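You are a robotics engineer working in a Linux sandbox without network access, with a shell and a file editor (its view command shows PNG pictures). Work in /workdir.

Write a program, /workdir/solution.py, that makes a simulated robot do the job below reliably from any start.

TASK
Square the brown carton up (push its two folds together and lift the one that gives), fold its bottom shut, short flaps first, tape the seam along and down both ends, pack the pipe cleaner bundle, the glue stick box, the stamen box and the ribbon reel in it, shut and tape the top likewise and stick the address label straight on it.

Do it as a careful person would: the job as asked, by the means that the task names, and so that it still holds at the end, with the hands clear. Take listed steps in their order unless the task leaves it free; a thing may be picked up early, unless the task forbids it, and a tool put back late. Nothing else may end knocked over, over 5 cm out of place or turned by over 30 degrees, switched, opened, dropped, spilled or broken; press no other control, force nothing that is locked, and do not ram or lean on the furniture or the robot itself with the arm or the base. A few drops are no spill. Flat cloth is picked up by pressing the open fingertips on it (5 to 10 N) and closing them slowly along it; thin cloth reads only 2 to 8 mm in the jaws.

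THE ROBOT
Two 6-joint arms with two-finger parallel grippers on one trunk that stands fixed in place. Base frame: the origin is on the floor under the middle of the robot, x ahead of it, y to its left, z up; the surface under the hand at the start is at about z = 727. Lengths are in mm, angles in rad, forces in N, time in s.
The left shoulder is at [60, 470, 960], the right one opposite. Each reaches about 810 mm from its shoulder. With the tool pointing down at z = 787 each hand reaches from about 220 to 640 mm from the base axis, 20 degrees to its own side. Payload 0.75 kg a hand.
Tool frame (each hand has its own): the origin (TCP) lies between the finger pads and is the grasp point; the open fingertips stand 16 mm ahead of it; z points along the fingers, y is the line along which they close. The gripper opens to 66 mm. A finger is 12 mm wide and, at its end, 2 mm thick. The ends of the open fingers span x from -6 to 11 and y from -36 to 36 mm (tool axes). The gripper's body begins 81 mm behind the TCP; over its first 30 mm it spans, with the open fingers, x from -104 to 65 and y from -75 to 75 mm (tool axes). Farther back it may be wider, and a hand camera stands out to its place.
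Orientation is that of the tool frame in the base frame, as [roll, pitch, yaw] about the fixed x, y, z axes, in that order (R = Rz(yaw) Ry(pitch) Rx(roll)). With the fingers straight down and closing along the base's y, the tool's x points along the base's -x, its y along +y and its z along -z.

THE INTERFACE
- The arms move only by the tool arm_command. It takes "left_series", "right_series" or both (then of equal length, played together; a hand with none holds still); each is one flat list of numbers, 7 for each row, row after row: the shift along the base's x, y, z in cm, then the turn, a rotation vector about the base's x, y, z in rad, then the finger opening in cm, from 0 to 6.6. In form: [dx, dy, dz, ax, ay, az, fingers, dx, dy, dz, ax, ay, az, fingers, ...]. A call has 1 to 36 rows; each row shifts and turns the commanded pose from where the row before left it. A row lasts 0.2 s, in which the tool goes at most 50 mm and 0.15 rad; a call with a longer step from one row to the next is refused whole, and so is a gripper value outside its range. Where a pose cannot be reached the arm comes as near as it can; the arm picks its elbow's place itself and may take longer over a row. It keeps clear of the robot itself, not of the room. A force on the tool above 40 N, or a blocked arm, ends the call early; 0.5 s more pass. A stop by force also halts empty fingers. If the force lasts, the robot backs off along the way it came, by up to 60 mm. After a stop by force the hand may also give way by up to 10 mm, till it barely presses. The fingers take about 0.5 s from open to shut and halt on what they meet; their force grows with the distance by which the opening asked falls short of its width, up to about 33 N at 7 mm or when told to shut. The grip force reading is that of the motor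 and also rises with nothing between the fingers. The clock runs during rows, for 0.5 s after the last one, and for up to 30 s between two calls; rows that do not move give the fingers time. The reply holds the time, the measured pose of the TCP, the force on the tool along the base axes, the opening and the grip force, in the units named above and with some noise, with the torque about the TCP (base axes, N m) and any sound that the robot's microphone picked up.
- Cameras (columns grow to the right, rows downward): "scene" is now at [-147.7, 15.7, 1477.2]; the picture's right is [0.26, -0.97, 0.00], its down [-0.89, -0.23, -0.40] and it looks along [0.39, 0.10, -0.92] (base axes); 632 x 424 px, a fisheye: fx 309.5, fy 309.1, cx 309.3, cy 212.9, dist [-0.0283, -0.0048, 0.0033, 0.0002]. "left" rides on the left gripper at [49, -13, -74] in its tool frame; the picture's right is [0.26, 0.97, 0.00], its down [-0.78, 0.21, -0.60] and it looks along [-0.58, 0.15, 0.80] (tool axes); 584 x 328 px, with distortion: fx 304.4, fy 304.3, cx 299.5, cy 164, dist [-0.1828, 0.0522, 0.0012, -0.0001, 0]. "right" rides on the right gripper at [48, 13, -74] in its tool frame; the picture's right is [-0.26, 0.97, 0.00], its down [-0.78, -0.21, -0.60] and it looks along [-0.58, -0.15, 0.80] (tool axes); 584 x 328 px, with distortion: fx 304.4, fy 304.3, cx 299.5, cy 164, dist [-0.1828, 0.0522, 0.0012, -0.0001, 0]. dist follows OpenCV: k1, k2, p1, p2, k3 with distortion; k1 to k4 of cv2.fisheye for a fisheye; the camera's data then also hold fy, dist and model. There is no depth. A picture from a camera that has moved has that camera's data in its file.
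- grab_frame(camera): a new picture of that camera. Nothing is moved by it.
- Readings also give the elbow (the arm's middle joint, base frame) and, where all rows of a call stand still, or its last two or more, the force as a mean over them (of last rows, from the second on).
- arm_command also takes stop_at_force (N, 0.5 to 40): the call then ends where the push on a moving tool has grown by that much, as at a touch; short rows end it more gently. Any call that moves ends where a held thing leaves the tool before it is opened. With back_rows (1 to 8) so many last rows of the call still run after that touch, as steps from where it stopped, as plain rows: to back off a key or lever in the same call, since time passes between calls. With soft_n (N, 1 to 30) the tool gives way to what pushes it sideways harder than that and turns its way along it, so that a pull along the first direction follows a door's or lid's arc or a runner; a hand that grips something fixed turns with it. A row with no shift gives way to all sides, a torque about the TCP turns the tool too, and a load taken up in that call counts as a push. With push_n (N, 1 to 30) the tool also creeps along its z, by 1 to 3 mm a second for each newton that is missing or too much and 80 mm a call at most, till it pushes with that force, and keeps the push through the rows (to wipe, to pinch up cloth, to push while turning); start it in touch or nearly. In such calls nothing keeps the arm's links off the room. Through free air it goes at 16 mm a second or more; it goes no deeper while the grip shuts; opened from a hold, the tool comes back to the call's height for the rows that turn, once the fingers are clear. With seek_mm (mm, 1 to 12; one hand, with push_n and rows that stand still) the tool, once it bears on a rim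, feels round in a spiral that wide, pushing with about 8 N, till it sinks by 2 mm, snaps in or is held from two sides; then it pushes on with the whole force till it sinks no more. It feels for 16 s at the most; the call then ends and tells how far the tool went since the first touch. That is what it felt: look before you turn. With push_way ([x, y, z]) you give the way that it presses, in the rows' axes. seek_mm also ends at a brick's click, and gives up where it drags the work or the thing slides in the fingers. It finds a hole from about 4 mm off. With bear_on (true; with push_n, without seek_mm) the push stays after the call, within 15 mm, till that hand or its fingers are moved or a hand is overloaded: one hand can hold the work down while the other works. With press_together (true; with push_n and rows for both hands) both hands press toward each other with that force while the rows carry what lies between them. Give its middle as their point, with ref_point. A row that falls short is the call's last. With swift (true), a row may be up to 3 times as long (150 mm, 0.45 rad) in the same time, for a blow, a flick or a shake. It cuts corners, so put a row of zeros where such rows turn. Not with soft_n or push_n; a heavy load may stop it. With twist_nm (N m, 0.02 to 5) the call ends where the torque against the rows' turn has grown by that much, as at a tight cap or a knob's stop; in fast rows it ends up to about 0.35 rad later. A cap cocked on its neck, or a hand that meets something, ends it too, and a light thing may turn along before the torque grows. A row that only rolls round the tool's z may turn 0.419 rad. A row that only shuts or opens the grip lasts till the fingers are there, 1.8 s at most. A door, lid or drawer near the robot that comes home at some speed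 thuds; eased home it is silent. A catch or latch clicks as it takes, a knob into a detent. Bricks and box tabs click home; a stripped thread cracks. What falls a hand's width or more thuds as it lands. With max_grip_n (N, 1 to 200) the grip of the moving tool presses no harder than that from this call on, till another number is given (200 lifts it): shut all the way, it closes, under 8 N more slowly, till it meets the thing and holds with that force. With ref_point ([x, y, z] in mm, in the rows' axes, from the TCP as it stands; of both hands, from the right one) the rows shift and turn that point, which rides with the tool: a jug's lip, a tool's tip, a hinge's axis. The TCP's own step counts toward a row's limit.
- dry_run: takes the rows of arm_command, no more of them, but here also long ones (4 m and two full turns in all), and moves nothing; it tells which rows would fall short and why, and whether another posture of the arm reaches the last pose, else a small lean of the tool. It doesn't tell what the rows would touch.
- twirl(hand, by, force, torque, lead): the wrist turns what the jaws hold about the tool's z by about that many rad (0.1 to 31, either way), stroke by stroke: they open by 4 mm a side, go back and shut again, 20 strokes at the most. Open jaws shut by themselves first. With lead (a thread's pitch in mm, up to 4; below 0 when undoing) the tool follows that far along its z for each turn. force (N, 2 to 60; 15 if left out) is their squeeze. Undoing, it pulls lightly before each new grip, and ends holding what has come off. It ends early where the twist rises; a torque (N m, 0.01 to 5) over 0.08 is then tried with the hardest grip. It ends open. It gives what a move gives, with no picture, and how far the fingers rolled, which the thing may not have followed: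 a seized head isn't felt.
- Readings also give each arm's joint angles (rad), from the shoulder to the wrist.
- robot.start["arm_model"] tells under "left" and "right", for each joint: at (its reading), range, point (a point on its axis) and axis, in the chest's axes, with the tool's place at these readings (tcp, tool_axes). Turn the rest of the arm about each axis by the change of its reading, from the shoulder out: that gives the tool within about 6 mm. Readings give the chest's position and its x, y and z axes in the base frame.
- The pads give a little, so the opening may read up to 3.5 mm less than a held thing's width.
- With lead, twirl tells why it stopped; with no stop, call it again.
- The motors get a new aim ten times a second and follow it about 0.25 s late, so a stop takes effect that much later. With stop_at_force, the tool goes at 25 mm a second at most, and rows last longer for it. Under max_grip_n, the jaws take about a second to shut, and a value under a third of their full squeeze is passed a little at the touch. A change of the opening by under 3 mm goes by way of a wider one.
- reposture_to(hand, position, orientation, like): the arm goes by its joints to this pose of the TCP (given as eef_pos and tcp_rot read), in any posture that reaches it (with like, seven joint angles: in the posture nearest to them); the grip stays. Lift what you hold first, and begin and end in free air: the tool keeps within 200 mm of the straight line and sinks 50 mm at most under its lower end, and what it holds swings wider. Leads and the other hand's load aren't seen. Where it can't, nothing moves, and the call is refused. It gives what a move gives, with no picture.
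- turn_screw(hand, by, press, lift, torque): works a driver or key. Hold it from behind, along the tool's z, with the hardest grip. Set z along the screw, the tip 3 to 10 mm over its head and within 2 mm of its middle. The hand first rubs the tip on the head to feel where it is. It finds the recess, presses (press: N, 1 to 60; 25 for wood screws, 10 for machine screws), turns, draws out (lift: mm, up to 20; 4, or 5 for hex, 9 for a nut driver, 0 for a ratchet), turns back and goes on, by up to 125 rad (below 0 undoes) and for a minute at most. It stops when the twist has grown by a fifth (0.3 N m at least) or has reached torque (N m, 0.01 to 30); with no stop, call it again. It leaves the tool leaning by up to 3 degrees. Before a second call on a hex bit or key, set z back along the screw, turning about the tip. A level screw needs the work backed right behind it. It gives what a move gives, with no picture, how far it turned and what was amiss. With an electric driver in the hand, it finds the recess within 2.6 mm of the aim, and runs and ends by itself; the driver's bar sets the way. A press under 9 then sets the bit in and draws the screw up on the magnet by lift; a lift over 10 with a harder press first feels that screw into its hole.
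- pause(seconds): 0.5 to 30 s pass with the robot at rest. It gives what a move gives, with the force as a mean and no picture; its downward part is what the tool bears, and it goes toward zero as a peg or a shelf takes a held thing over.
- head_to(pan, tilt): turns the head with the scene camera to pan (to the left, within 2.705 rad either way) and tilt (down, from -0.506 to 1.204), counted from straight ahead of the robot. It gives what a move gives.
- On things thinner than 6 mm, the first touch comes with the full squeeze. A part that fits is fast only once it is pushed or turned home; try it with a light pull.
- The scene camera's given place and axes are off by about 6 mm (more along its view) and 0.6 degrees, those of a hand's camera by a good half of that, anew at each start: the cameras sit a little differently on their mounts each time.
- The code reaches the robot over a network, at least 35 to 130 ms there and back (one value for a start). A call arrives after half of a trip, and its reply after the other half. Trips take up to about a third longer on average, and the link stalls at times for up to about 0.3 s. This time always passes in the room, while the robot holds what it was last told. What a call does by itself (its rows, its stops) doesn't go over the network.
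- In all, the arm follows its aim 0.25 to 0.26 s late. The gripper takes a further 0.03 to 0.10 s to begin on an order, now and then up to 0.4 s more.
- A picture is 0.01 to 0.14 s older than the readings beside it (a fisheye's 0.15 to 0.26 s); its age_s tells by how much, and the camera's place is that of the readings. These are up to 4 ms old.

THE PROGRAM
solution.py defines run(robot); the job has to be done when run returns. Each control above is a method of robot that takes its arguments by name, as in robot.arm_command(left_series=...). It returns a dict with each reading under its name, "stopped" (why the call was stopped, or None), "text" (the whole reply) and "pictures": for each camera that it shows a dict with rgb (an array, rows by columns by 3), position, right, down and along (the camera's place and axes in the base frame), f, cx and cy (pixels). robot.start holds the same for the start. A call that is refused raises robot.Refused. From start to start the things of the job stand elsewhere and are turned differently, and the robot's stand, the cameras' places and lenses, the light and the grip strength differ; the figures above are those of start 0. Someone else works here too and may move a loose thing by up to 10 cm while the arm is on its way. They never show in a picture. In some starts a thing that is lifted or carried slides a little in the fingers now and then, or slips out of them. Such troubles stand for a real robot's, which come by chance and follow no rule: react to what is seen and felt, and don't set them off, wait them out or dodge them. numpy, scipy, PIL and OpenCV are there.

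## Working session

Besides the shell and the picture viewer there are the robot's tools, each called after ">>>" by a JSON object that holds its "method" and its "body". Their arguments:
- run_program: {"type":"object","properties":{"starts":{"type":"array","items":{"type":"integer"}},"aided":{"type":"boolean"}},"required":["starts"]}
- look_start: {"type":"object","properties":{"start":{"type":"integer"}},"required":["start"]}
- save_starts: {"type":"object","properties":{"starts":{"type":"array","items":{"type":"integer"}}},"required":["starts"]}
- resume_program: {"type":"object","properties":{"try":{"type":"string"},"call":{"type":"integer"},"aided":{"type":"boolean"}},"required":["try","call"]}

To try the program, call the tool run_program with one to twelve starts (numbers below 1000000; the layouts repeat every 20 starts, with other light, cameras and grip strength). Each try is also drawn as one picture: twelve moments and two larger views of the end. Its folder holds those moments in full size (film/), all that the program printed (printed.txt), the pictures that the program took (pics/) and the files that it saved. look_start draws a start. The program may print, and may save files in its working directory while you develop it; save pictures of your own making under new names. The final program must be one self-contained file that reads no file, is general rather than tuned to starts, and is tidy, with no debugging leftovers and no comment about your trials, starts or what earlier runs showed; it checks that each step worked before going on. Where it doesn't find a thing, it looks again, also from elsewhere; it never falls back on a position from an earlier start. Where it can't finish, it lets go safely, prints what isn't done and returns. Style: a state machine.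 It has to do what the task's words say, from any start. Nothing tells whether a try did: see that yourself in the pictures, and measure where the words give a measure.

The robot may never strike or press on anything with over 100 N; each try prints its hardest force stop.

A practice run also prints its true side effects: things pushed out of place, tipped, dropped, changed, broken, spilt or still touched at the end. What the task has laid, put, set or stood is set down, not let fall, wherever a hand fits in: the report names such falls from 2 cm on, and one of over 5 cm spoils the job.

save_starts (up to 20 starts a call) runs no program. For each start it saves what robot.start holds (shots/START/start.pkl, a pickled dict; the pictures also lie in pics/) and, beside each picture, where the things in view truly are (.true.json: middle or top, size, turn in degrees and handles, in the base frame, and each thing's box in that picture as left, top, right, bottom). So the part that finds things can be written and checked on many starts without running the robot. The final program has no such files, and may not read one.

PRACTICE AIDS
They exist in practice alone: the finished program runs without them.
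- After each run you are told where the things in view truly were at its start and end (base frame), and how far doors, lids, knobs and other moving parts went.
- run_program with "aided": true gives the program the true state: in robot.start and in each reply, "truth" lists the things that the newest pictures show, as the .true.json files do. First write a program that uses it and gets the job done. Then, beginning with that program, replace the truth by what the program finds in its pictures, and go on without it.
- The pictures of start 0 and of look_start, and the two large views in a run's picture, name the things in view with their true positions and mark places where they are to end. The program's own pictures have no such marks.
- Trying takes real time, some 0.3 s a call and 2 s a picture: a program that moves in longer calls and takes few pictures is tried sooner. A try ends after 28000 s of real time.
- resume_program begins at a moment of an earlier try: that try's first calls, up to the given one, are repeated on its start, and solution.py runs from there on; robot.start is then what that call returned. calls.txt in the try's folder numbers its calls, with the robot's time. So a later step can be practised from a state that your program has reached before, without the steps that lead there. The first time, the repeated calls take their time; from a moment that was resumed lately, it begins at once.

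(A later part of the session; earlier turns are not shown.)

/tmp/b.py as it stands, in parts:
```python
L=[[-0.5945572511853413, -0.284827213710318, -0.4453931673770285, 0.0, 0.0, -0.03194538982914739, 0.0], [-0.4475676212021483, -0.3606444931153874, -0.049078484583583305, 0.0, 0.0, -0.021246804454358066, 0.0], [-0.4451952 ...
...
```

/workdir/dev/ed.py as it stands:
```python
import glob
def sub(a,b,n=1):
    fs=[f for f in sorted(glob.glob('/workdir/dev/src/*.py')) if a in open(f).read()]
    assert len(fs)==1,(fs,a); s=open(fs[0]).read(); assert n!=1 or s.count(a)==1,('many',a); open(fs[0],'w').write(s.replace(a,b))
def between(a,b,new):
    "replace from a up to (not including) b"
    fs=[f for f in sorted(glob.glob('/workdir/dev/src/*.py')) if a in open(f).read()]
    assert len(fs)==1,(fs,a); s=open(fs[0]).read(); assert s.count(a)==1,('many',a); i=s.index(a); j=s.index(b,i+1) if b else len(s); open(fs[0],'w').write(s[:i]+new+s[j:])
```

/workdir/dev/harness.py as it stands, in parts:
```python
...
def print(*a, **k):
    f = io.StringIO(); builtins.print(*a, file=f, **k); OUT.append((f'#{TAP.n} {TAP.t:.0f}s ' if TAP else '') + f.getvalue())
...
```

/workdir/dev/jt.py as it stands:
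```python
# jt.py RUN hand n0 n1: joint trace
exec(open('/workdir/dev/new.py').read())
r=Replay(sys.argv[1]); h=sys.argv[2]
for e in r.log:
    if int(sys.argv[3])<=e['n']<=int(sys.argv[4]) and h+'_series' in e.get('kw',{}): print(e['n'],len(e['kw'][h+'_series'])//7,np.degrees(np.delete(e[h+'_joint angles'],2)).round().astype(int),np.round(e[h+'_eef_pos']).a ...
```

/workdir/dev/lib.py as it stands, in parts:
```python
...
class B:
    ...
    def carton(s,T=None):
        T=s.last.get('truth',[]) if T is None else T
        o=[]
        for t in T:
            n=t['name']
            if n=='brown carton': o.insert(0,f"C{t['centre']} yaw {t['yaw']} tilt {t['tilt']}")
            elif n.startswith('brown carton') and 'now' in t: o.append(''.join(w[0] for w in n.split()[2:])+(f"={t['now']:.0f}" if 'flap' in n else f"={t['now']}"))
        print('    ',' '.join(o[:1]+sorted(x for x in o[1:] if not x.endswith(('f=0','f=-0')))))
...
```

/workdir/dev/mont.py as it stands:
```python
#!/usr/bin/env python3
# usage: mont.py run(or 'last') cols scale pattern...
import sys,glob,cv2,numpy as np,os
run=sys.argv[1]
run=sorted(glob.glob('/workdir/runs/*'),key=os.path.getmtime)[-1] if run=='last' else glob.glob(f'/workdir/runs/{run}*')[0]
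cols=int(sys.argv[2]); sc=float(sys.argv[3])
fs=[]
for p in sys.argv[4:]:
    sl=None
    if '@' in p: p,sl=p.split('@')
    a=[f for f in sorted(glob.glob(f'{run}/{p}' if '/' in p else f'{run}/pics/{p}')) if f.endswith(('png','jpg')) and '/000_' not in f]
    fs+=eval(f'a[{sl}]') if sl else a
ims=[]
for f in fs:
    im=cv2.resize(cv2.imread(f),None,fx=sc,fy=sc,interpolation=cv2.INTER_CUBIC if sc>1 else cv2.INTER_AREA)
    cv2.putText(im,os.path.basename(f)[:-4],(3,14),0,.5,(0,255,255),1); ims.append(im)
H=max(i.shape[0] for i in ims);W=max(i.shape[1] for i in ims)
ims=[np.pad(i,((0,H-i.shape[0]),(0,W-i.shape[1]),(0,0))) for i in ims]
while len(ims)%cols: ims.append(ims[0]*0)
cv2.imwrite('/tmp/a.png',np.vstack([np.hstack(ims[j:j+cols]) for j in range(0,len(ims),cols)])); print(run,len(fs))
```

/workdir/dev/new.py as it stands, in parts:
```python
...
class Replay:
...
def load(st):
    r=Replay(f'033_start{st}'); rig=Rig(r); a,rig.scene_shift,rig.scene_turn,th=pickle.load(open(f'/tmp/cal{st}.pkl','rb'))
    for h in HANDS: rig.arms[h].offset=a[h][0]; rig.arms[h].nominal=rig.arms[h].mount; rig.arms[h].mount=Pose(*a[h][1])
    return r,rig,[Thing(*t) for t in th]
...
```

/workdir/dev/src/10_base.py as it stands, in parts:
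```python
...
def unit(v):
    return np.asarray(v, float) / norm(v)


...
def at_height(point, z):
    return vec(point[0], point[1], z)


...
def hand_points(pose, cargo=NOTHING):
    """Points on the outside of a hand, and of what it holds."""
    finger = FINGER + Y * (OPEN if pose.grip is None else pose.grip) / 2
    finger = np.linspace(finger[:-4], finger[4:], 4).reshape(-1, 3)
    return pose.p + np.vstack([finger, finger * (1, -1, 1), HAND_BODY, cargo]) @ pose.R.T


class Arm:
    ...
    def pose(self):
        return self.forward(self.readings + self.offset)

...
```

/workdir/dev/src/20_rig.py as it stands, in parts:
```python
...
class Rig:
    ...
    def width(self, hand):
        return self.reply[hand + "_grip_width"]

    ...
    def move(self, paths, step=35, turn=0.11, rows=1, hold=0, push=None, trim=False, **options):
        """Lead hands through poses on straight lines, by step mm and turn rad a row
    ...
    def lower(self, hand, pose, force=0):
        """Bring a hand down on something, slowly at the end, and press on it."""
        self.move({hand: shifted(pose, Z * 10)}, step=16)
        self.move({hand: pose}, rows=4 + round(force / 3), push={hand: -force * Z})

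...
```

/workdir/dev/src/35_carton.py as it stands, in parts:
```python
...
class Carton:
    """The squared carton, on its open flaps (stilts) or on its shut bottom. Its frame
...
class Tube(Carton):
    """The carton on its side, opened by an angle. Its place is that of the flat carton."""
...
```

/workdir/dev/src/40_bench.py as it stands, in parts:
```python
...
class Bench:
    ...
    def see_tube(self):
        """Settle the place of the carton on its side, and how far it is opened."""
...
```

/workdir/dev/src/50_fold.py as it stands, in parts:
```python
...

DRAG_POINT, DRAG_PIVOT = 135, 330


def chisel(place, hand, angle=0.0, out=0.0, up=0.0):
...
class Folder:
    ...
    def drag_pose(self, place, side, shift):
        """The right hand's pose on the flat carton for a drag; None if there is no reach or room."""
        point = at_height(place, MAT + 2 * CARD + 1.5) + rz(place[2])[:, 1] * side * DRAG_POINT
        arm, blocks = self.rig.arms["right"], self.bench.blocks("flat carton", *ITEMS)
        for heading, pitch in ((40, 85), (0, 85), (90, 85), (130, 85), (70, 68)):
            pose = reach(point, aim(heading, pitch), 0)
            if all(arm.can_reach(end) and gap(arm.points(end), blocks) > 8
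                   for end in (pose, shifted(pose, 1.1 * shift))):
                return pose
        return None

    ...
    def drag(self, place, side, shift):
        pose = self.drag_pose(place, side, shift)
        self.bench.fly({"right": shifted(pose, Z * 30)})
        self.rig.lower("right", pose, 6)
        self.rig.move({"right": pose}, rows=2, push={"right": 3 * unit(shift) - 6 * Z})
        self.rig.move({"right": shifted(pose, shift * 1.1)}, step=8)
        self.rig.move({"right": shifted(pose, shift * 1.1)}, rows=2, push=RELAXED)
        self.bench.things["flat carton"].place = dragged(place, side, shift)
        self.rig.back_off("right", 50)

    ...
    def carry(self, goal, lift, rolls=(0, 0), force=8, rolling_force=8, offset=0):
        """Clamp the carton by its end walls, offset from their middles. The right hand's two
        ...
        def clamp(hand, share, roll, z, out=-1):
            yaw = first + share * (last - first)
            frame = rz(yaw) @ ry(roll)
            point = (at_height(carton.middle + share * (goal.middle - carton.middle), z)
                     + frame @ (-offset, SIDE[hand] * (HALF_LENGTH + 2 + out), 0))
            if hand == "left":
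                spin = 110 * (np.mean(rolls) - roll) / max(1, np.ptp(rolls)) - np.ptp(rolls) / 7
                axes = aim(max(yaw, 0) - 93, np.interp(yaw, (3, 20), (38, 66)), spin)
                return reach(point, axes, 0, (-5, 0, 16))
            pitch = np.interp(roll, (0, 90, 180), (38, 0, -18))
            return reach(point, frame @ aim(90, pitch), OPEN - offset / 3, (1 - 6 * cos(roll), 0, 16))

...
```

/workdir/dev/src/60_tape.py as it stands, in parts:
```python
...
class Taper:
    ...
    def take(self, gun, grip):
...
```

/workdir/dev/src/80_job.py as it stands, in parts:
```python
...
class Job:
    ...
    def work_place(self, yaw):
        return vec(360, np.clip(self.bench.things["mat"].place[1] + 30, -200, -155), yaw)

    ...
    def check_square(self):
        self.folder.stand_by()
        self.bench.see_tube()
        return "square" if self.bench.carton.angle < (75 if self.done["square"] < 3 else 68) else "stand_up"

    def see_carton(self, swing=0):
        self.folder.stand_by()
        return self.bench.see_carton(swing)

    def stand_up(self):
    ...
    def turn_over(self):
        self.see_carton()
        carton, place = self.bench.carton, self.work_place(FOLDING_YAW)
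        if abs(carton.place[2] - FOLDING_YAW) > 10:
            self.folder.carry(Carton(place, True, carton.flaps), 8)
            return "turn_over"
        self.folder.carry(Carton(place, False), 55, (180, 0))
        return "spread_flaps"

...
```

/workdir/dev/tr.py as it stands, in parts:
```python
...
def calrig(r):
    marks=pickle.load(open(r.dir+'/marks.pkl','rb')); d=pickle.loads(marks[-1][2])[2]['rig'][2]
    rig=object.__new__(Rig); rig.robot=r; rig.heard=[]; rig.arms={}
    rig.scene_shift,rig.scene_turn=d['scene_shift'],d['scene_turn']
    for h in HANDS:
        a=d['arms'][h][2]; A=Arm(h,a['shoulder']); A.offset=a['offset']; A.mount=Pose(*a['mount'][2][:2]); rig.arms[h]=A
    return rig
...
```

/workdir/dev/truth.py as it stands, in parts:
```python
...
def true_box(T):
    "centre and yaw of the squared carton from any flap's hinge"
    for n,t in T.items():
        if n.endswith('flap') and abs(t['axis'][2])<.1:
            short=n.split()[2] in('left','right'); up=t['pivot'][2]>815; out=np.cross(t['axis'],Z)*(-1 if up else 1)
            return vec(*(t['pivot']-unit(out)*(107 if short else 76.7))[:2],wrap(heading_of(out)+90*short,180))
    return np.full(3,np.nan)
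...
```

>>> {"method": "resume_program", "body": {"try": "054_start4", "call": 78, "aided": true}}

```text
start 4: the program ran to its end; ended at 185 s after 7 calls; force stops 0; side effects: post carton right is still touched; post carton left is still touched; picture: runs/057_start4/film.png
truly, at the start (base frame, mm): brown carton middle [430.0, -104.0, 729.0], turned -73.0 degrees; pipe cleaner bundle middle [432.0, 141.0, 737.0], turned 11.0 degrees; brown carton inside top [387.0, -117.0, 805.0], turned -73.0 degrees; glue stick box middle [475.0, 232.0, 734.0], turned 160.0 degrees; stamen box middle [318.0, 282.0, 739.0], turned 150.0 degrees; ribbon reel middle [311.0, 202.0, 737.0], turned 91.0 degrees; address label middle [590.0, 221.0, 800.0], turned -87.0 degrees; brown carton left bottom flap middle [339.0, -100.0, 735.0], turned to 0.0 degrees (shut 90.0, open 0.0); brown carton front bottom flap middle [345.0, -130.0, 729.0], turned to 0.0 degrees (shut 90.0, open 0.0); brown carton left wall middle [421.0, -75.0, 735.0], turned to 2.0 degrees (shut 90.0, open 0.0); brown carton back bottom flap middle [389.0, -273.0, 738.0], turned to 0.0 degrees (shut 90.0, open 0.0); label feeder middle [628.0, 223.0, 762.0], turned -87.0 degrees; brown carton left top flap middle [502.0, -50.0, 735.0], turned to 0.0 degrees (shut 90.0, open 0.0); brown carton back wall middle [474.0, -247.0, 738.0], turned to 178.0 degrees (shut 90.0, open 0.0); brown carton front top flap middle [514.0, -77.0, 729.0], turned to 0.0 degrees (shut 90.0, open 0.0); hamper tray middle [416.0, 490.0, 740.0], turned -90.0 degrees
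truly, at the end (base frame, mm): brown carton middle [351.0, -147.0, 825.0], turned -86.0 degrees; pipe cleaner bundle middle [432.0, 141.0, 737.0], turned 11.0 degrees; glue stick box middle [475.0, 232.0, 734.0], turned 160.0 degrees; stamen box middle [318.0, 282.0, 739.0], turned 150.0 degrees; ribbon reel middle [311.0, 202.0, 737.0], turned 91.0 degrees; address label middle [590.0, 221.0, 800.0], turned -87.0 degrees; brown carton right wall middle [359.0, -254.0, 910.0], turned to 85.7 degrees (shut 90.0, open 0.0); brown carton left wall middle [343.0, -41.0, 895.0], turned to 85.7 degrees (shut 90.0, open 0.0); brown carton left top flap middle [428.0, -35.0, 895.0], turned to 0.0 degrees (shut 90.0, open 0.0); brown carton right bottom flap middle [274.0, -260.0, 909.0], turned to 0.0 degrees (shut 90.0, open 0.0); brown carton right top flap middle [444.0, -247.0, 910.0], turned to 0.1 degrees (shut 90.0, open 0.0); brown carton left bottom flap middle [258.0, -47.0, 894.0], turned to 0.0 degrees (shut 90.0, open 0.0); brown carton back wall middle [351.0, -147.0, 979.0], turned to 94.3 degrees (shut 90.0, open 0.0); brown carton back top flap middle [439.0, -141.0, 980.0], turned to 0.0 degrees (shut 90.0, open 0.0); brown carton back bottom flap middle [262.0, -154.0, 979.0], turned to 0.0 degrees (shut 90.0, open 0.0); brown carton front bottom flap middle [263.0, -154.0, 825.0], turned to 0.1 degrees (shut 90.0, open 0.0)
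truly, parts that move: brown carton left bottom flap turns from 90 (shut) to 0 (open) degrees: 0 at the start, 0 to 0 on the way, 0 at the end; brown carton front bottom flap turns from 90 (shut) to 0 (open) degrees: 0 at the start, 0 to 0.1 on the way, 0.1 at the end; brown carton left wall turns from 90 (shut) to 0 (open) degrees: 2 at the start, 2 to 91.9 on the way, 85.7 at the end; brown carton back bottom flap turns from 90 (shut) to 0 (open) degrees: 0 at the start, 0 to 0 on the way, 0 at the end; brown carton left top flap turns from 90 (shut) to 0 (open) degrees: 0 at the start, 0 to 0 on the way, 0 at the end; brown carton back wall turns from 90 (shut) to 0 (open) degrees: 178 at the start, 88.1 to 178 on the way, 94.3 at the end; brown carton front top flap turns from 90 (shut) to 0 (open) degrees: 0 at the start, 0 to 0 on the way, 0 at the end; brown carton right wall turns from 90 (shut) to 0 (open) degrees: 86.5 at the start, 85.7 to 91.9 on the way, 85.7 at the end
```

```bash
cd /workdir/dev; python3 tw.py 057_start4 054_start4 | tr -s ' ' | cut -d' ' -f1,6-
```

```text
0 sh 86 LR [-66 204 -4] L [26 6 5] R [61 0 -1] [-9 0 -3] tips [422 30 931] [ 486 -181 935] F [-3 14 -4] [ 10 -13 -4]
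1 sh 90 LR [-36 210 4] L [25 7 5] R [61 1 -2] [-9 1 -2] tips [396 6 939] [ 430 -212 935] F [-4 14 -1] [ 5 -11 -4]
2 sh 91 LR [-34 210 7] L [26 6 5] R [61 1 -2] [-9 0 -2] tips [391 1 941] [ 422 -217 934] F [-4 16 -1] [ 6 -11 -4]
3 sh 92 LR [-32 211 8] L [24 7 5] R [61 1 -1] [-9 0 -2] tips [387 -3 940] [ 415 -221 934] F [-4 15 -1] [ 5 -11 -4]
4 sh 92 LR [-31 212 6] L [26 7 4] R [61 1 -1] [-9 0 0] tips [380 -9 940] [ 407 -226 934] F [-5 15 0] [ 5 -10 -6]
5 sh 91 LR [-25 212 5] L [24 6 4] R [61 2 -1] [-9 0 -1] tips [378 -14 937] [ 400 -232 934] F [-2 12 1] [ 5 -10 -4]
6 sh 88 LR [-24 213 -8] L [24 6 4] R [61 1 -1] [-9 0 -1] tips [365 -23 925] [ 386 -242 935] F [-2 12 1] [ 4 -9 -4]
7 sh 86 LR [-16 213 -15] L [24 7 5] R [61 2 -1] [-9 1 -1] tips [349 -36 919] [ 362 -255 936] F [-4 14 -3] [ 4 -8 -3]
```

```bash
cd /workdir/dev
python3 - <<'E'
exec(open('ed.py').read())
sub("np.interp(yaw, (3, 20), (38, 66)), spin)","38 if max(first, last) < ASKEW else 66, spin)")
sub("DRAG_POINT, DRAG_PIVOT = 135, 330\n","DRAG_POINT, DRAG_PIVOT = 135, 330\nASKEW = 10                       # from this yaw on, the carton cannot be rolled in the clamp\n")
sub('''        self.bench.see_tube()
        self.folder.carry(Carton(self.work_place(FOLDING_YAW), True), 55, (90, 180),
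                          rolling_force=6, offset=28)
''','''        self.bench.see_tube()
        place = self.work_place(FOLDING_YAW)
        if self.bench.carton.place[2] >= ASKEW:
            self.folder.carry(Tube(place - 75 * Y, 90), 32, (90, 90), offset=28)
            return "check_square"
        self.folder.carry(Carton(place, True), 55, (90, 180), rolling_force=6, offset=28)
''')
sub("if abs(carton.place[2] - FOLDING_YAW) > 10:","if abs(carton.place[2]) >= ASKEW:")
E
./pr 054_start0 150 | grep -E '^#3[4-9] ' | tr -s ' '; python3 jt.py 054_start0 right 35 38;  ./pr 054_start14 150 | grep -E '^#(4[7-9]|5[0-2]) ' | tr -s ' '; python3 jt.py 054_start14 right 50 52; ./fl 054_start14 130 | tail -3
```

```text
#38 83s TEXT [] stopped in row 3 (right hand): the force on the tool passed its limit at 41 N (the readings are from after the stop); the commanded 
#38 83s drag [ 336.8 -292.1 -31.9] -1 [140. -20.] plan [ 424. -292.9 -7.9] got [ 340.9 -292.5 -31. ]
#38 83s == make_room -> None lw=2
#38 83s make_room: stopped in row 3 (right hand): the force on the tool passed its limit at 41 N (the readings are from after the stop); the commanded
35 2 [ 14   9 153  12  14 -35] [ 264 -409  763] 0.0 [0 0 1] 
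36 6 [ 14  12 153  14  11 -37] [ 262 -410  753] 0.0 [-3 -5 23] 
37 2 [ 14  12 154  15  10 -38] [ 262 -410  752] 0.0 [-9 -3 36] 
38 20 [ 14  12 153  13  11 -36] [ 267 -410  753] 0.0 [1 1 2] stopped in row 3 (right hand): the force on the to
#47 96s flat [ 337.8 -331.6 -9.1] err [0.5 1.1 0.9]
#52 107s TEXT [] stopped in row 3 (right hand): the force on the tool passed its limit at 40 N (the readings are from after the stop); the commanded
#52 107s drag [ 337.8 -331.6 -9.1] -1 [20. 40.] plan [ 352. -290.8 -6.6] got [ 340.9 -332.2 -11. ]
#52 107s == make_room -> None lw=2
#52 107s make_room: stopped in row 3 (right hand): the force on the tool passed its limit at 40 N (the readings are from after the stop); the commande
50 6 [ -1  16 144   7  17 -56] [ 316 -465  752] 0.0 [-7 -2 34] 
51 2 [ -1  16 144   7  17 -56] [ 316 -465  752] 0.0 [-8 -5 35] 
52 7 [  1  16 143   6  17 -54] [ 320 -461  752] 0.0 [0 1 1] stopped in row 3 (right hand): the force on the to
#219 471s check_tape: the tape does not cover the seam
#294 624s check_tape: the tape does not cover the seam
#600 1290s check_tape: the tape does not cover the seam
```

```bash
cd /workdir/dev; cat > /tmp/t.py <<'E'
exec(open('/workdir/dev/tr.py').read().split('if __name__')[0])
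import glob,re
for f in sorted(glob.glob('/workdir/runs/054_*/out.txt')):
    run=f.split('/')[3]; r=None
    for l in open(f):
        if ' drag ' in l:
            if r is None: r=Replay(run); rig=calrig(r); E={e['n']:e for e in r.log}
            n=int(l.split()[0][1:]); v=[np.array(x.split(),float) for x in re.findall(r'\[([^\]]*)\]',l)]
            if E[n]['stopped']: n+=2
            rig.take(E[n-3]); P=rig.arms['right'].pose(); tip=P.p+16*P.R[:,2]
            print(run[9:],l.split(']')[1].split()[0],v[1],'tip',tip.round(),'Fz',[round(E[k]['right_contact_force'][2]) for k in (n-4,n-3,n-2)],'planned',(v[2]-v[0]).round(),'got',(v[3]-v[0]).round())
E
python3 /tmp/t.py | tr -s ' '
```

```text
0 -1 [140. -20.] tip [ 263. -407. 736.] Fz [23, 36, 2] planned [87. -1. 24.] got [ 4. -0. 1.]
0 -1 [140. -20.] tip [ 270. -408. 736.] Fz [24, 21, 6] planned [87. -1. 24.] got [90. 4. 26.]
0 1 [-40. 20.] tip [ 442. -156. 737.] Fz [12, 14, 6] planned [-24. 20. 7.] got [-40. 28. 3.]
0 1 [-20. 0.] tip [ 394. -127. 737.] Fz [18, 15, 6] planned [-12. 0. 4.] got [-18. 2. 2.]
0 -1 [-20. 0.] tip [ 372. -398. 736.] Fz [16, 13, 7] planned [-12. -0. -4.] got [-11. 1. -5.]
1 1 [-120. 80.] tip [ 526. -220. 737.] Fz [11, 13, 6] planned [-69. 73. 22.] got [-106. 88. 13.]
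10 1 [-100. 0.] tip [ 480. -145. 737.] Fz [11, 10, 6] planned [-59. 1. 17.] got [-104. 6. 3.]
11 -1 [ 0. 40.] tip [ 504. -290. 736.] Fz [12, 11, 8] planned [-6. 37. 3.] got [-7. 52. 0.]
11 -1 [ 0. 20.] tip [ 501. -242. 736.] Fz [12, 12, 9] planned [-3. 19. 1.] got [-4. 29. -0.]
11 1 [ 0. -20.] tip [399. 30. 736.] Fz [12, 11, 6] planned [ 3. -19. 1.] got [ -0. -20. -1.]
11 -1 [20. 0.] tip [ 504. -248. 736.] Fz [12, 9, 10] planned [13. -3. 3.] got [11. 4. 4.]
14 -1 [20. 40.] tip [ 318. -465. 737.] Fz [34, 35, 1] planned [14. 41. 2.] got [ 3. -1. -2.]
14 -1 [20. 40.] tip [ 317. -460. 737.] Fz [24, 27, 21] planned [15. 41. 2.] got [26. 40. -2.]
14 1 [-20. 20.] tip [ 399. -156. 737.] Fz [16, 15, 12] planned [-11. 18. 4.] got [-16. 23. 3.]
15 -1 [-40. 0.] tip [ 407. -408. 737.] Fz [15, 18, 7] planned [-24. 2. -7.] got [-20. 1. -10.]
2 1 [-40. 120.] tip [ 435. -165. 735.] Fz [10, 11, 10] planned [-11. 110. 13.] got [ 6. 124. 24.]
3 1 [-100. 40.] tip [ 456. -141. 735.] Fz [10, 12, 4] planned [-62. 43. 16.] got [-73. 51. 16.]
3 -1 [-40. 0.] tip [ 403. -361. 735.] Fz [13, 13, 4] planned [-24. 2. -7.] got [-17. 5. -10.]
4 -1 [20. 0.] tip [ 498. -306. 736.] Fz [11, 12, 9] planned [13. -2. 3.] got [12. -0. 2.]
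4 1 [ 0. 40.] tip [423. -45. 736.] Fz [11, 11, 10] planned [-5. 38. -2.] got [-6. 41. -2.]
6 1 [-60. 60.] tip [ 446. -189. 737.] Fz [11, 12, 5] planned [-35. 60. 10.] got [-53. 69. 3.]
7 -1 [-60. 80.] tip [ 426. -513. 737.] Fz [12, 11, 8] planned [-39. 82. -9.] got [-31. 87. -8.]
```

```bash
cd /workdir/dev; python3 - <<'E'
exec(open('ed.py').read())
sub("at_height(place, MAT + 2 * CARD + 1.5) + rz","at_height(place, MAT + 3 * CARD) + rz")
sub('''self.rig.lower("right", pose, 6)
        self.rig.move({"right": pose}, rows=2, push={"right": 3 * unit(shift) - 6 * Z})''','''self.rig.lower("right", pose, 9)
        self.rig.move({"right": pose}, rows=2, push={"right": 3 * unit(shift) - 9 * Z})''')
E
./pr 054_start10 150 | grep -E '^#(37[0-9]|38[0-9]|39.) ' | tr -s ' '; python3 jt.py 054_start10 right 376 384; echo; ./pr 054_start11 130 | tail -8 | tr -s ' '; echo; ./pr 054_start15 130 | tail -22 | tr -s ' '
```

```text
#370 783s spot glue stick box True 1 [7. 2.7 0. ] 0.85
#370 783s spot ribbon reel True 1 [7.6 4.2 0. ] 0.87
#371 783s fit [ 346.5 -197. 0.8] err [-1.2 0.5 -0.4] 0.42 [-48, -54, 0, 0]
#374 791s spot pipe cleaner bundle True 1 [3.7 1.8 0.4] 0.83
#377 796s pick pipe cleaner bundle right [330.7 -18.7 753. ] 39.6
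#382 805s TEXT [] stopped in row 8 (right hand): the force on the tool passed its limit at 40 N (the readings are from after the stop); the commande
#382 805s put [ 346. -247. 763.1]
#382 805s == pack -> None bbf=90 btf=-48 fbf=90 ftf=-53 lbf=90 rbf=90 rtf=50 rw=90
#382 805s pack: stopped in row 8 (right hand): the force on the tool passed its limit at 40 N (the readings are from after the stop); the commanded po
#391 820s put [336.3 -17.7 753. ]
376 3 [ 62  58  55 -10  78  61] [337 -22 756] 59.6 [0 1 2] 
377 7 [ 62  58  55 -10  77  61] [338 -24 754] 39.6 [1 1 6] 
378 9 [ 62  47  36 -10 107  56] [336 -25 960] 39.2 [-3 -7 -2] 
379 9 [ 46  10  98 -15  85  50] [ 344 -251  964] 39.2 [3 4 0] 
380 1 [ 46  10  99 -15  83  50] [ 344 -251  954] 39.2 [0 0 2] 
381 4 [ 46  16 105 -16  72  53] [ 344 -252  889] 39.2 [0 0 1] 
382 8 [ 47  27 110 -20  56  60] [ 346 -249  794] 38.4 [1 2 4] stopped in row 8 (right hand): the force on the to
383 4 [ 47  27 110 -20  56  60] [ 346 -249  794] 38.4 [1 1 1] 

#204 506s == fetch_gun -> None bbf=48 fbf=48 rbf=87 rw=90
#204 506s fetch_gun: the tape gun is out of reach
#213 526s spot tape gun True 1 [ 1.9 -1.6 -0. ] 0.99
#217 535s == fetch_gun -> None bbf=48 fbf=48 rbf=87 rw=90
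#217 535s fetch_gun: the tape gun is out of reach
#226 557s spot tape gun True 1 [ 2.9 -0.3 0.4] 1.0
#230 566s == fetch_gun -> None bbf=48 fbf=48 rbf=87 rw=90
#230 566s fetch_gun: the tape gun is out of reach

#204 471s fit [ 359. -197.8 5.2] err [0.7 2.1 2.4] 0.33 [90, 90, 90, 90]
#216 503s == turn_over -> spread_flaps bbf=90 fbf=90 lbf=90 lw=90 rbf=90 rw=90
#218 505s fit [ 360.5 -195.8 4.8] err [-0.1 3.4 1.9] 0.33 [0, -2, 2, -2]
#223 519s == spread_flaps -> spread_flaps bbf=90 btf=-10 fbf=90 ftf=-24 lbf=90 lw=90 rw=90
#225 523s fit [ 394. -167.3 -4.2] err [ 85.7 19.4 -25.9] 0.12 [-48, -42, 4, 10]
#225 523s fit [ 306.5 -184.3 21.8] err [-1.8 2.4 0.1] 0.3 [-24, -26, 2, 2]
#229 538s == spread_flaps -> None bbf=90 btf=-27 fbf=90 ftf=-91 lbf=90 lw=90
#229 538s spread_flaps: an arm fell short of a pose
#236 551s == spread_flaps -> None bbf=90 btf=-13 fbf=90 ftf=-52 lbf=90 lw=90 rbf=90 rw=90
#236 551s spread_flaps: a hand did not get to where it was sent
#243 559s fit [ 333.5 -219.3 11.2] err [62.9 22.8 13.5] -0.01 [-8, -24, 8, -14]
#243 559s fit [ 270. -239.3 -1.2] err [-0.6 2.8 1. ] 0.37 [-14, -48, 2, -2]
#247 573s == spread_flaps -> None bbf=90 btf=-30 fbf=90 ftf=-100 lbf=90 ltf=-2 lw=90 rbf=90 rw=90
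#247 573s spread_flaps: an arm fell short of a pose
#255 585s fit [ 283. -223.8 0.8] err [-0.7 4. 1.3] 0.37 [-14, -48, 4, -6]
#259 595s == spread_flaps -> None bbf=90 btf=-31 fbf=90 ftf=-100 lbf=90 lw=90 rw=90
#259 595s spread_flaps: an arm fell short of a pose
#267 608s fit [ 269.5 -213.8 -2.5] err [-1.1 2. 0.4] 0.39 [-16, -58, 2, 0]
#271 618s == spread_flaps -> None bbf=90 btf=-30 fbf=90 ftf=-102 lbf=90 lw=90 rbf=90 rw=90
#271 618s spread_flaps: an arm fell short of a pose
#278 632s park: a hand did not get to where it was sent
#278 632s Not done: pack the items; shut and tape its top; stick the label on straight
```

```bash
cd /workdir/dev; python3 tr.py 054_start15 218 223 | tr -s ' ' | cut -c1-190; cat > /tmp/t.py <<'E'
exec(open('/workdir/dev/tr.py').read().split('if __name__')[0])
for run,ns in (('054_start10',(381,382)),):
  r=Replay(run); rig=calrig(r); E={e['n']:e for e in r.log}
  for n in ns:
    e=E[n]; rig.take(e); T={t['name']:t for t in e['truth']}; b=true_box(T); P=rig.arms['right'].pose()._replace(grip=rig.width('right'))
    H=(hand_points(P)-at_height(b,830.75))@rz(b[2]); print(n,b,(P.p-at_height(b,830.75))@rz(b[2]),(rz(b[2]).T@P.R*100).round().T, H[np.argsort(H[:,1])[:3]], {k[13:]:t['now'] for k,t in T.items() if 'top flap' in k})
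E
python3 /tmp/t.py
```

```text
219 510 L[304.2 -155.8 935.3] F[-5 8 -2] w0 R[406.3 -147.4 933.7] F[-4 -3 0] w0 C[ 438 -195 779] y3 t90 lw=90 lbf=90 fbf=90 bbf=90
220 511 L[302. -154.3 879.3] F[4 -6 1] w0 R[414.8 -145.4 890.5] F[1 0 3] w0 C[ 434 -191 779] y5 t90 lw=90 lbf=90 bbf=90 fbf=90
221 514 L[266.7 -154.4 876.7] F[11 -7 3] w0 R[469.7 -144. 874.9] F[-9 -2 3] w0 C[ 435 -187 779] y6 t90 ftf=-46 btf=-28 lw=90 bbf=90 lbf=90 fbf=90
222 516 L[220.4 -173.6 860.3] F[-1 -3 25] w0 R[486.4 -142.5 820.7] F[2 0 1] w0 C[ 374 -163 781] y24 t91 btf=-10 ftf=-24 lw=90 lbf=90 bbf=90 fbf=90
223 519 L[255.1 -159.1 928.6] F[1 -6 -2] w0 R[456.1 -143.8 929.9] F[0 1 -3] w0 C[ 380 -159 779] y22 t90 btf=-10 ftf=-24 lw=90 lbf=90 bbf=90 fbf=90
381 [ 346.8 -197.     1.7] [ -1.8 -49.1  57.3] [[-100.   -0.   -7.]
 [   2.   95.  -31.]
 [   6.  -31.  -95.]] [[-31.2 -95.8 154.8]
 [ 17.7 -95.6 158.1]
 [-32.8 -88.1 178.5]] {'right top flap': -0.0, 'back top flap': -48.3, 'front top flap': -49.7, 'left top flap': 0.0}
382 [ 346.1 -193.    -1.1] [  3.2 -50.5 -38.4] [[-99.  -6.  -9.]
 [ -3.  95. -31.]
 [ 10. -31. -95.]] [[-25.9 -98.4  58.6]
 [ 22.8 -95.5  63. ]
 [-28.5 -90.7  82.2]] {'right top flap': 49.8, 'back top flap': -48.1, 'front top flap': -52.7}
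```

```bash
cd /workdir/dev; ls /workdir/runs/054_start10/pics | grep -E '^38[0-3]' ; python3 mont.py 054_start10 2 1 '381_scene*png' '382_scene*png' '381_right*png' '382_right*png'
```

```text
Traceback (most recent call last):
  File "/workdir/dev/mont.py", line 17, in <module>
    H=max(i.shape[0] for i in ims);W=max(i.shape[1] for i in ims)
ValueError: max() iterable argument is empty
```

View /tmp/a.png

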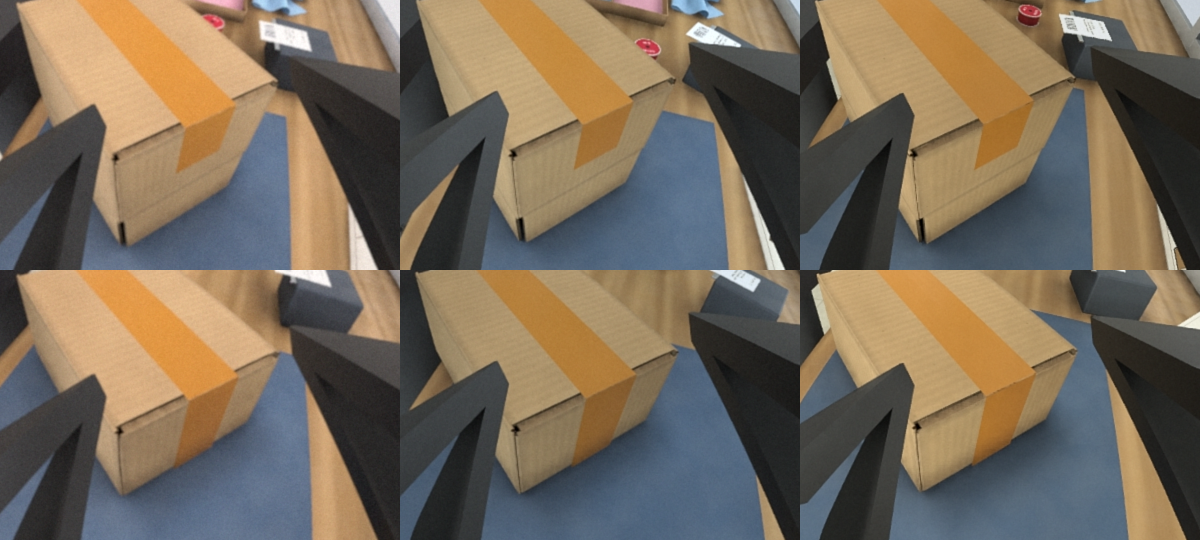

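```bash
cd /workdir/dev; cat > /tmp/t.py <<'E'
exec(open('/workdir/dev/tr.py').read().split('if __name__')[0])
import glob
for f in sorted(glob.glob('/workdir/runs/05[24]_*/out.txt')):
  run=f.split('/')[3]; L=open(f).read().split('\n'); r=None
  for i,l in enumerate(L):
    if '== pack -> check_packed' in l or ('== pack -> None' in l and ' put ' in L[i-1]):
      name=[m for m in L[:i] if ' pick ' in m][-1].split(' pick ')[1].split(' right')[0]
      if name[:4] not in('pipe','glue'): continue
      if r is None: r=Replay(run); rig=calrig(r); E={e['n']:e for e in r.log}
      n=int(l.split()[0][1:]); n=n-4 if 'check' in l else n-1; o=[]
      for k in (n,n+1):
        e=E[k]; rig.take(e); T={t['name']:t for t in e['truth']}; b=true_box(T); P=rig.arms['right'].pose()._replace(grip=rig.width('right'))
        H=(hand_points(P)-at_height(b,830.75))@rz(b[2]); o+=[H[:,1].min().round() if name[0]=='p' else H[:,1].max().round(),((vec(*T[name]['centre'])-P.p)@P.R).round() if name in T else None]
      print(run,name[:4],*o,[t['now'] for k,t in T.items() if 'ght top flap' in k or 'ft top flap' in k])
E
python3 /tmp/t.py | tr -s ' '
```

```text
052_start13 pipe -100.0 [ 2. 3. 11.] -97.0 [ 1. 1. 12.] [-0.0]
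052_start13 glue 93.0 [ 6. 1. 16.] 94.0 [ 6. 0. 16.] [0.0]
052_start19 pipe -89.0 [-36. -3. 19.] -88.0 [-37. -4. 19.] [0.0]
052_start19 glue 101.0 [ 3. -4. 14.] 100.0 [ 3. -5. 14.] [0.0]
052_start4 pipe -97.0 [-40. 1. 16.] -96.0 [-39. 1. 16.] [0.1]
052_start4 glue 99.0 [-26. -0. 15.] 99.0 [-26. -1. 15.] [0.0]
052_start5 pipe -102.0 [ 2. 3. 13.] -102.0 [ 2. 1. 13.] [0.0]
052_start5 glue 92.0 [ 4. 2. 11.] 91.0 [ 3. 0. 11.] [0.0]
054_start10 pipe -96.0 [ 7. -0. 14.] -98.0 [ 8. -0. 12.] [49.8]
054_start14 pipe -95.0 [-37. 4. 22.] -94.0 [-39. 3. 22.] [0.1]
054_start14 glue 98.0 [-1. -4. 12.] 98.0 [-0. -5. 12.] [0.0]
054_start4 pipe -97.0 [-40. -0. 16.] -97.0 [-41. 0. 17.] [0.0]
054_start4 glue 98.0 [-22. -2. 16.] 98.0 [-22. -1. 16.] [0.0]
054_start8 pipe -98.0 [-36. -1. 15.] -100.0 [-35. -1. 15.] [0.7]
```

```bash
cd /workdir/dev; for s in 054_start10 054_start4 054_start14 052_start5; do n=$(grep -m1 'spread_flaps -> spread' /workdir/runs/$s/out.txt | cut -d' ' -f1 | tr -d '#'); python3 tr.py $s $((n-3)) $((n-1)) | tr -s ' ' | sed -E 's/ (l|r|f|b)(w|bf)=90//g'; done; python3 - <<'E'
import pickle
log=pickle.load(open('/workdir/runs/054_start15/log.pkl','rb'))
for e in log:
    if e['n'] in(222,229): print([l[:260] for l in e['text'].split('\n') if not l.startswith(('left_','right_','chest','head','t:','left j','right j'))], e['left_joint angles'],e['left_moment'])
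E
python3 tr.py 054_start15 229 229
```

```text
363 765 L[292.2 -155.8 890.6] F[1 0 2] w0 R[406.6 -150.6 889.3] F[1 0 1] w0 C[ 426 -198 779] y2 t90
364 768 L[243.5 -155. 875.7] F[7 -8 4] w0 R[457.7 -148.1 874. ] F[-9 -3 5] w0 C[ 426 -195 779] y2 t90 ftf=-39 btf=-42
365 770 L[214.3 -155.8 824.9] F[0 -2 5] w0 R[478.4 -147.5 825.9] F[-2 -2 7] w0 C[ 425 -195 779] y2 t90 ftf=-100 btf=-97
262 618 L[300. -116.1 890. ] F[2 -2 2] w0 R[412.3 -104.6 889.1] F[1 0 2] w0 C[ 436 -153 780] y3 t90
263 621 L[250.9 -118.4 875.6] F[6 -6 2] w0 R[460.6 -97.5 872.1] F[-11 -2 2] w0 C[ 436 -148 779] y4 t90 ftf=-37 btf=-43
264 623 L[223.2 -122.3 825.2] F[0 -2 5] w0 R[483.6 -96. 828. ] F[1 0 8] w0 C[ 437 -149 779] y3 t90 ftf=-96 btf=-97
405 854 L[297.3 -158. 889.6] F[0 -1 2] w0 R[410.9 -149.6 888.1] F[0 0 2] w0 C[ 435 -198 779] y3 t90
406 856 L[254.2 -158.3 875.9] F[8 -7 3] w0 R[465.1 -146.8 875.2] F[-8 -2 4] w0 C[ 436 -195 779] y5 t90 ftf=-42 btf=-36
407 858 L[223.7 -162.1 825.1] F[0 -2 6] w0 R[484.2 -144.9 824.7] F[-1 -1 8] w0 C[ 435 -195 779] y4 t90 ftf=-99 btf=-96
226 519 L[297.1 -162.6 888.6] F[2 -4 2] w0 R[410.2 -152.1 887.7] F[0 -1 2] w0 C[ 435 -193 779] y3 t90
227 522 L[256.3 -160.8 875. ] F[8 -5 3] w0 R[463.3 -146.1 875.9] F[-10 -3 4] w0 C[ 434 -187 779] y5 t90 ftf=-39 btf=-35
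228 524 L[221. -166.5 825.8] F[0 -1 6] w0 R[484.5 -144.6 826.2] F[0 1 7] w0 C[ 434 -187 779] y5 t90 ftf=-97 btf=-95
[] [1.319, 0.799, 0.0, 1.058, 0.049, 0.677, 1.534] [1.28, 0.22, 0.08]
["left hand out of reach, approached as far as the arm can: row 8 (row 8: the arm would meet the robot's body; short by 8.0 mm and 0.0 rad)"] [1.403, 0.939, 0.0, 0.819, -0.26, 0.901, 2.117] [0.75, 0.27, 0.08]
229  538 L[218.2 -182.6 846.3] F[8 -1 15] w0 R[412. -95.1 831.6] F[0 -2 6] w0 C[ 361 -132  779] y33 t90 ftf=-91 btf=-27 lw=90 bbf=90 lbf=90 fbf=90
```

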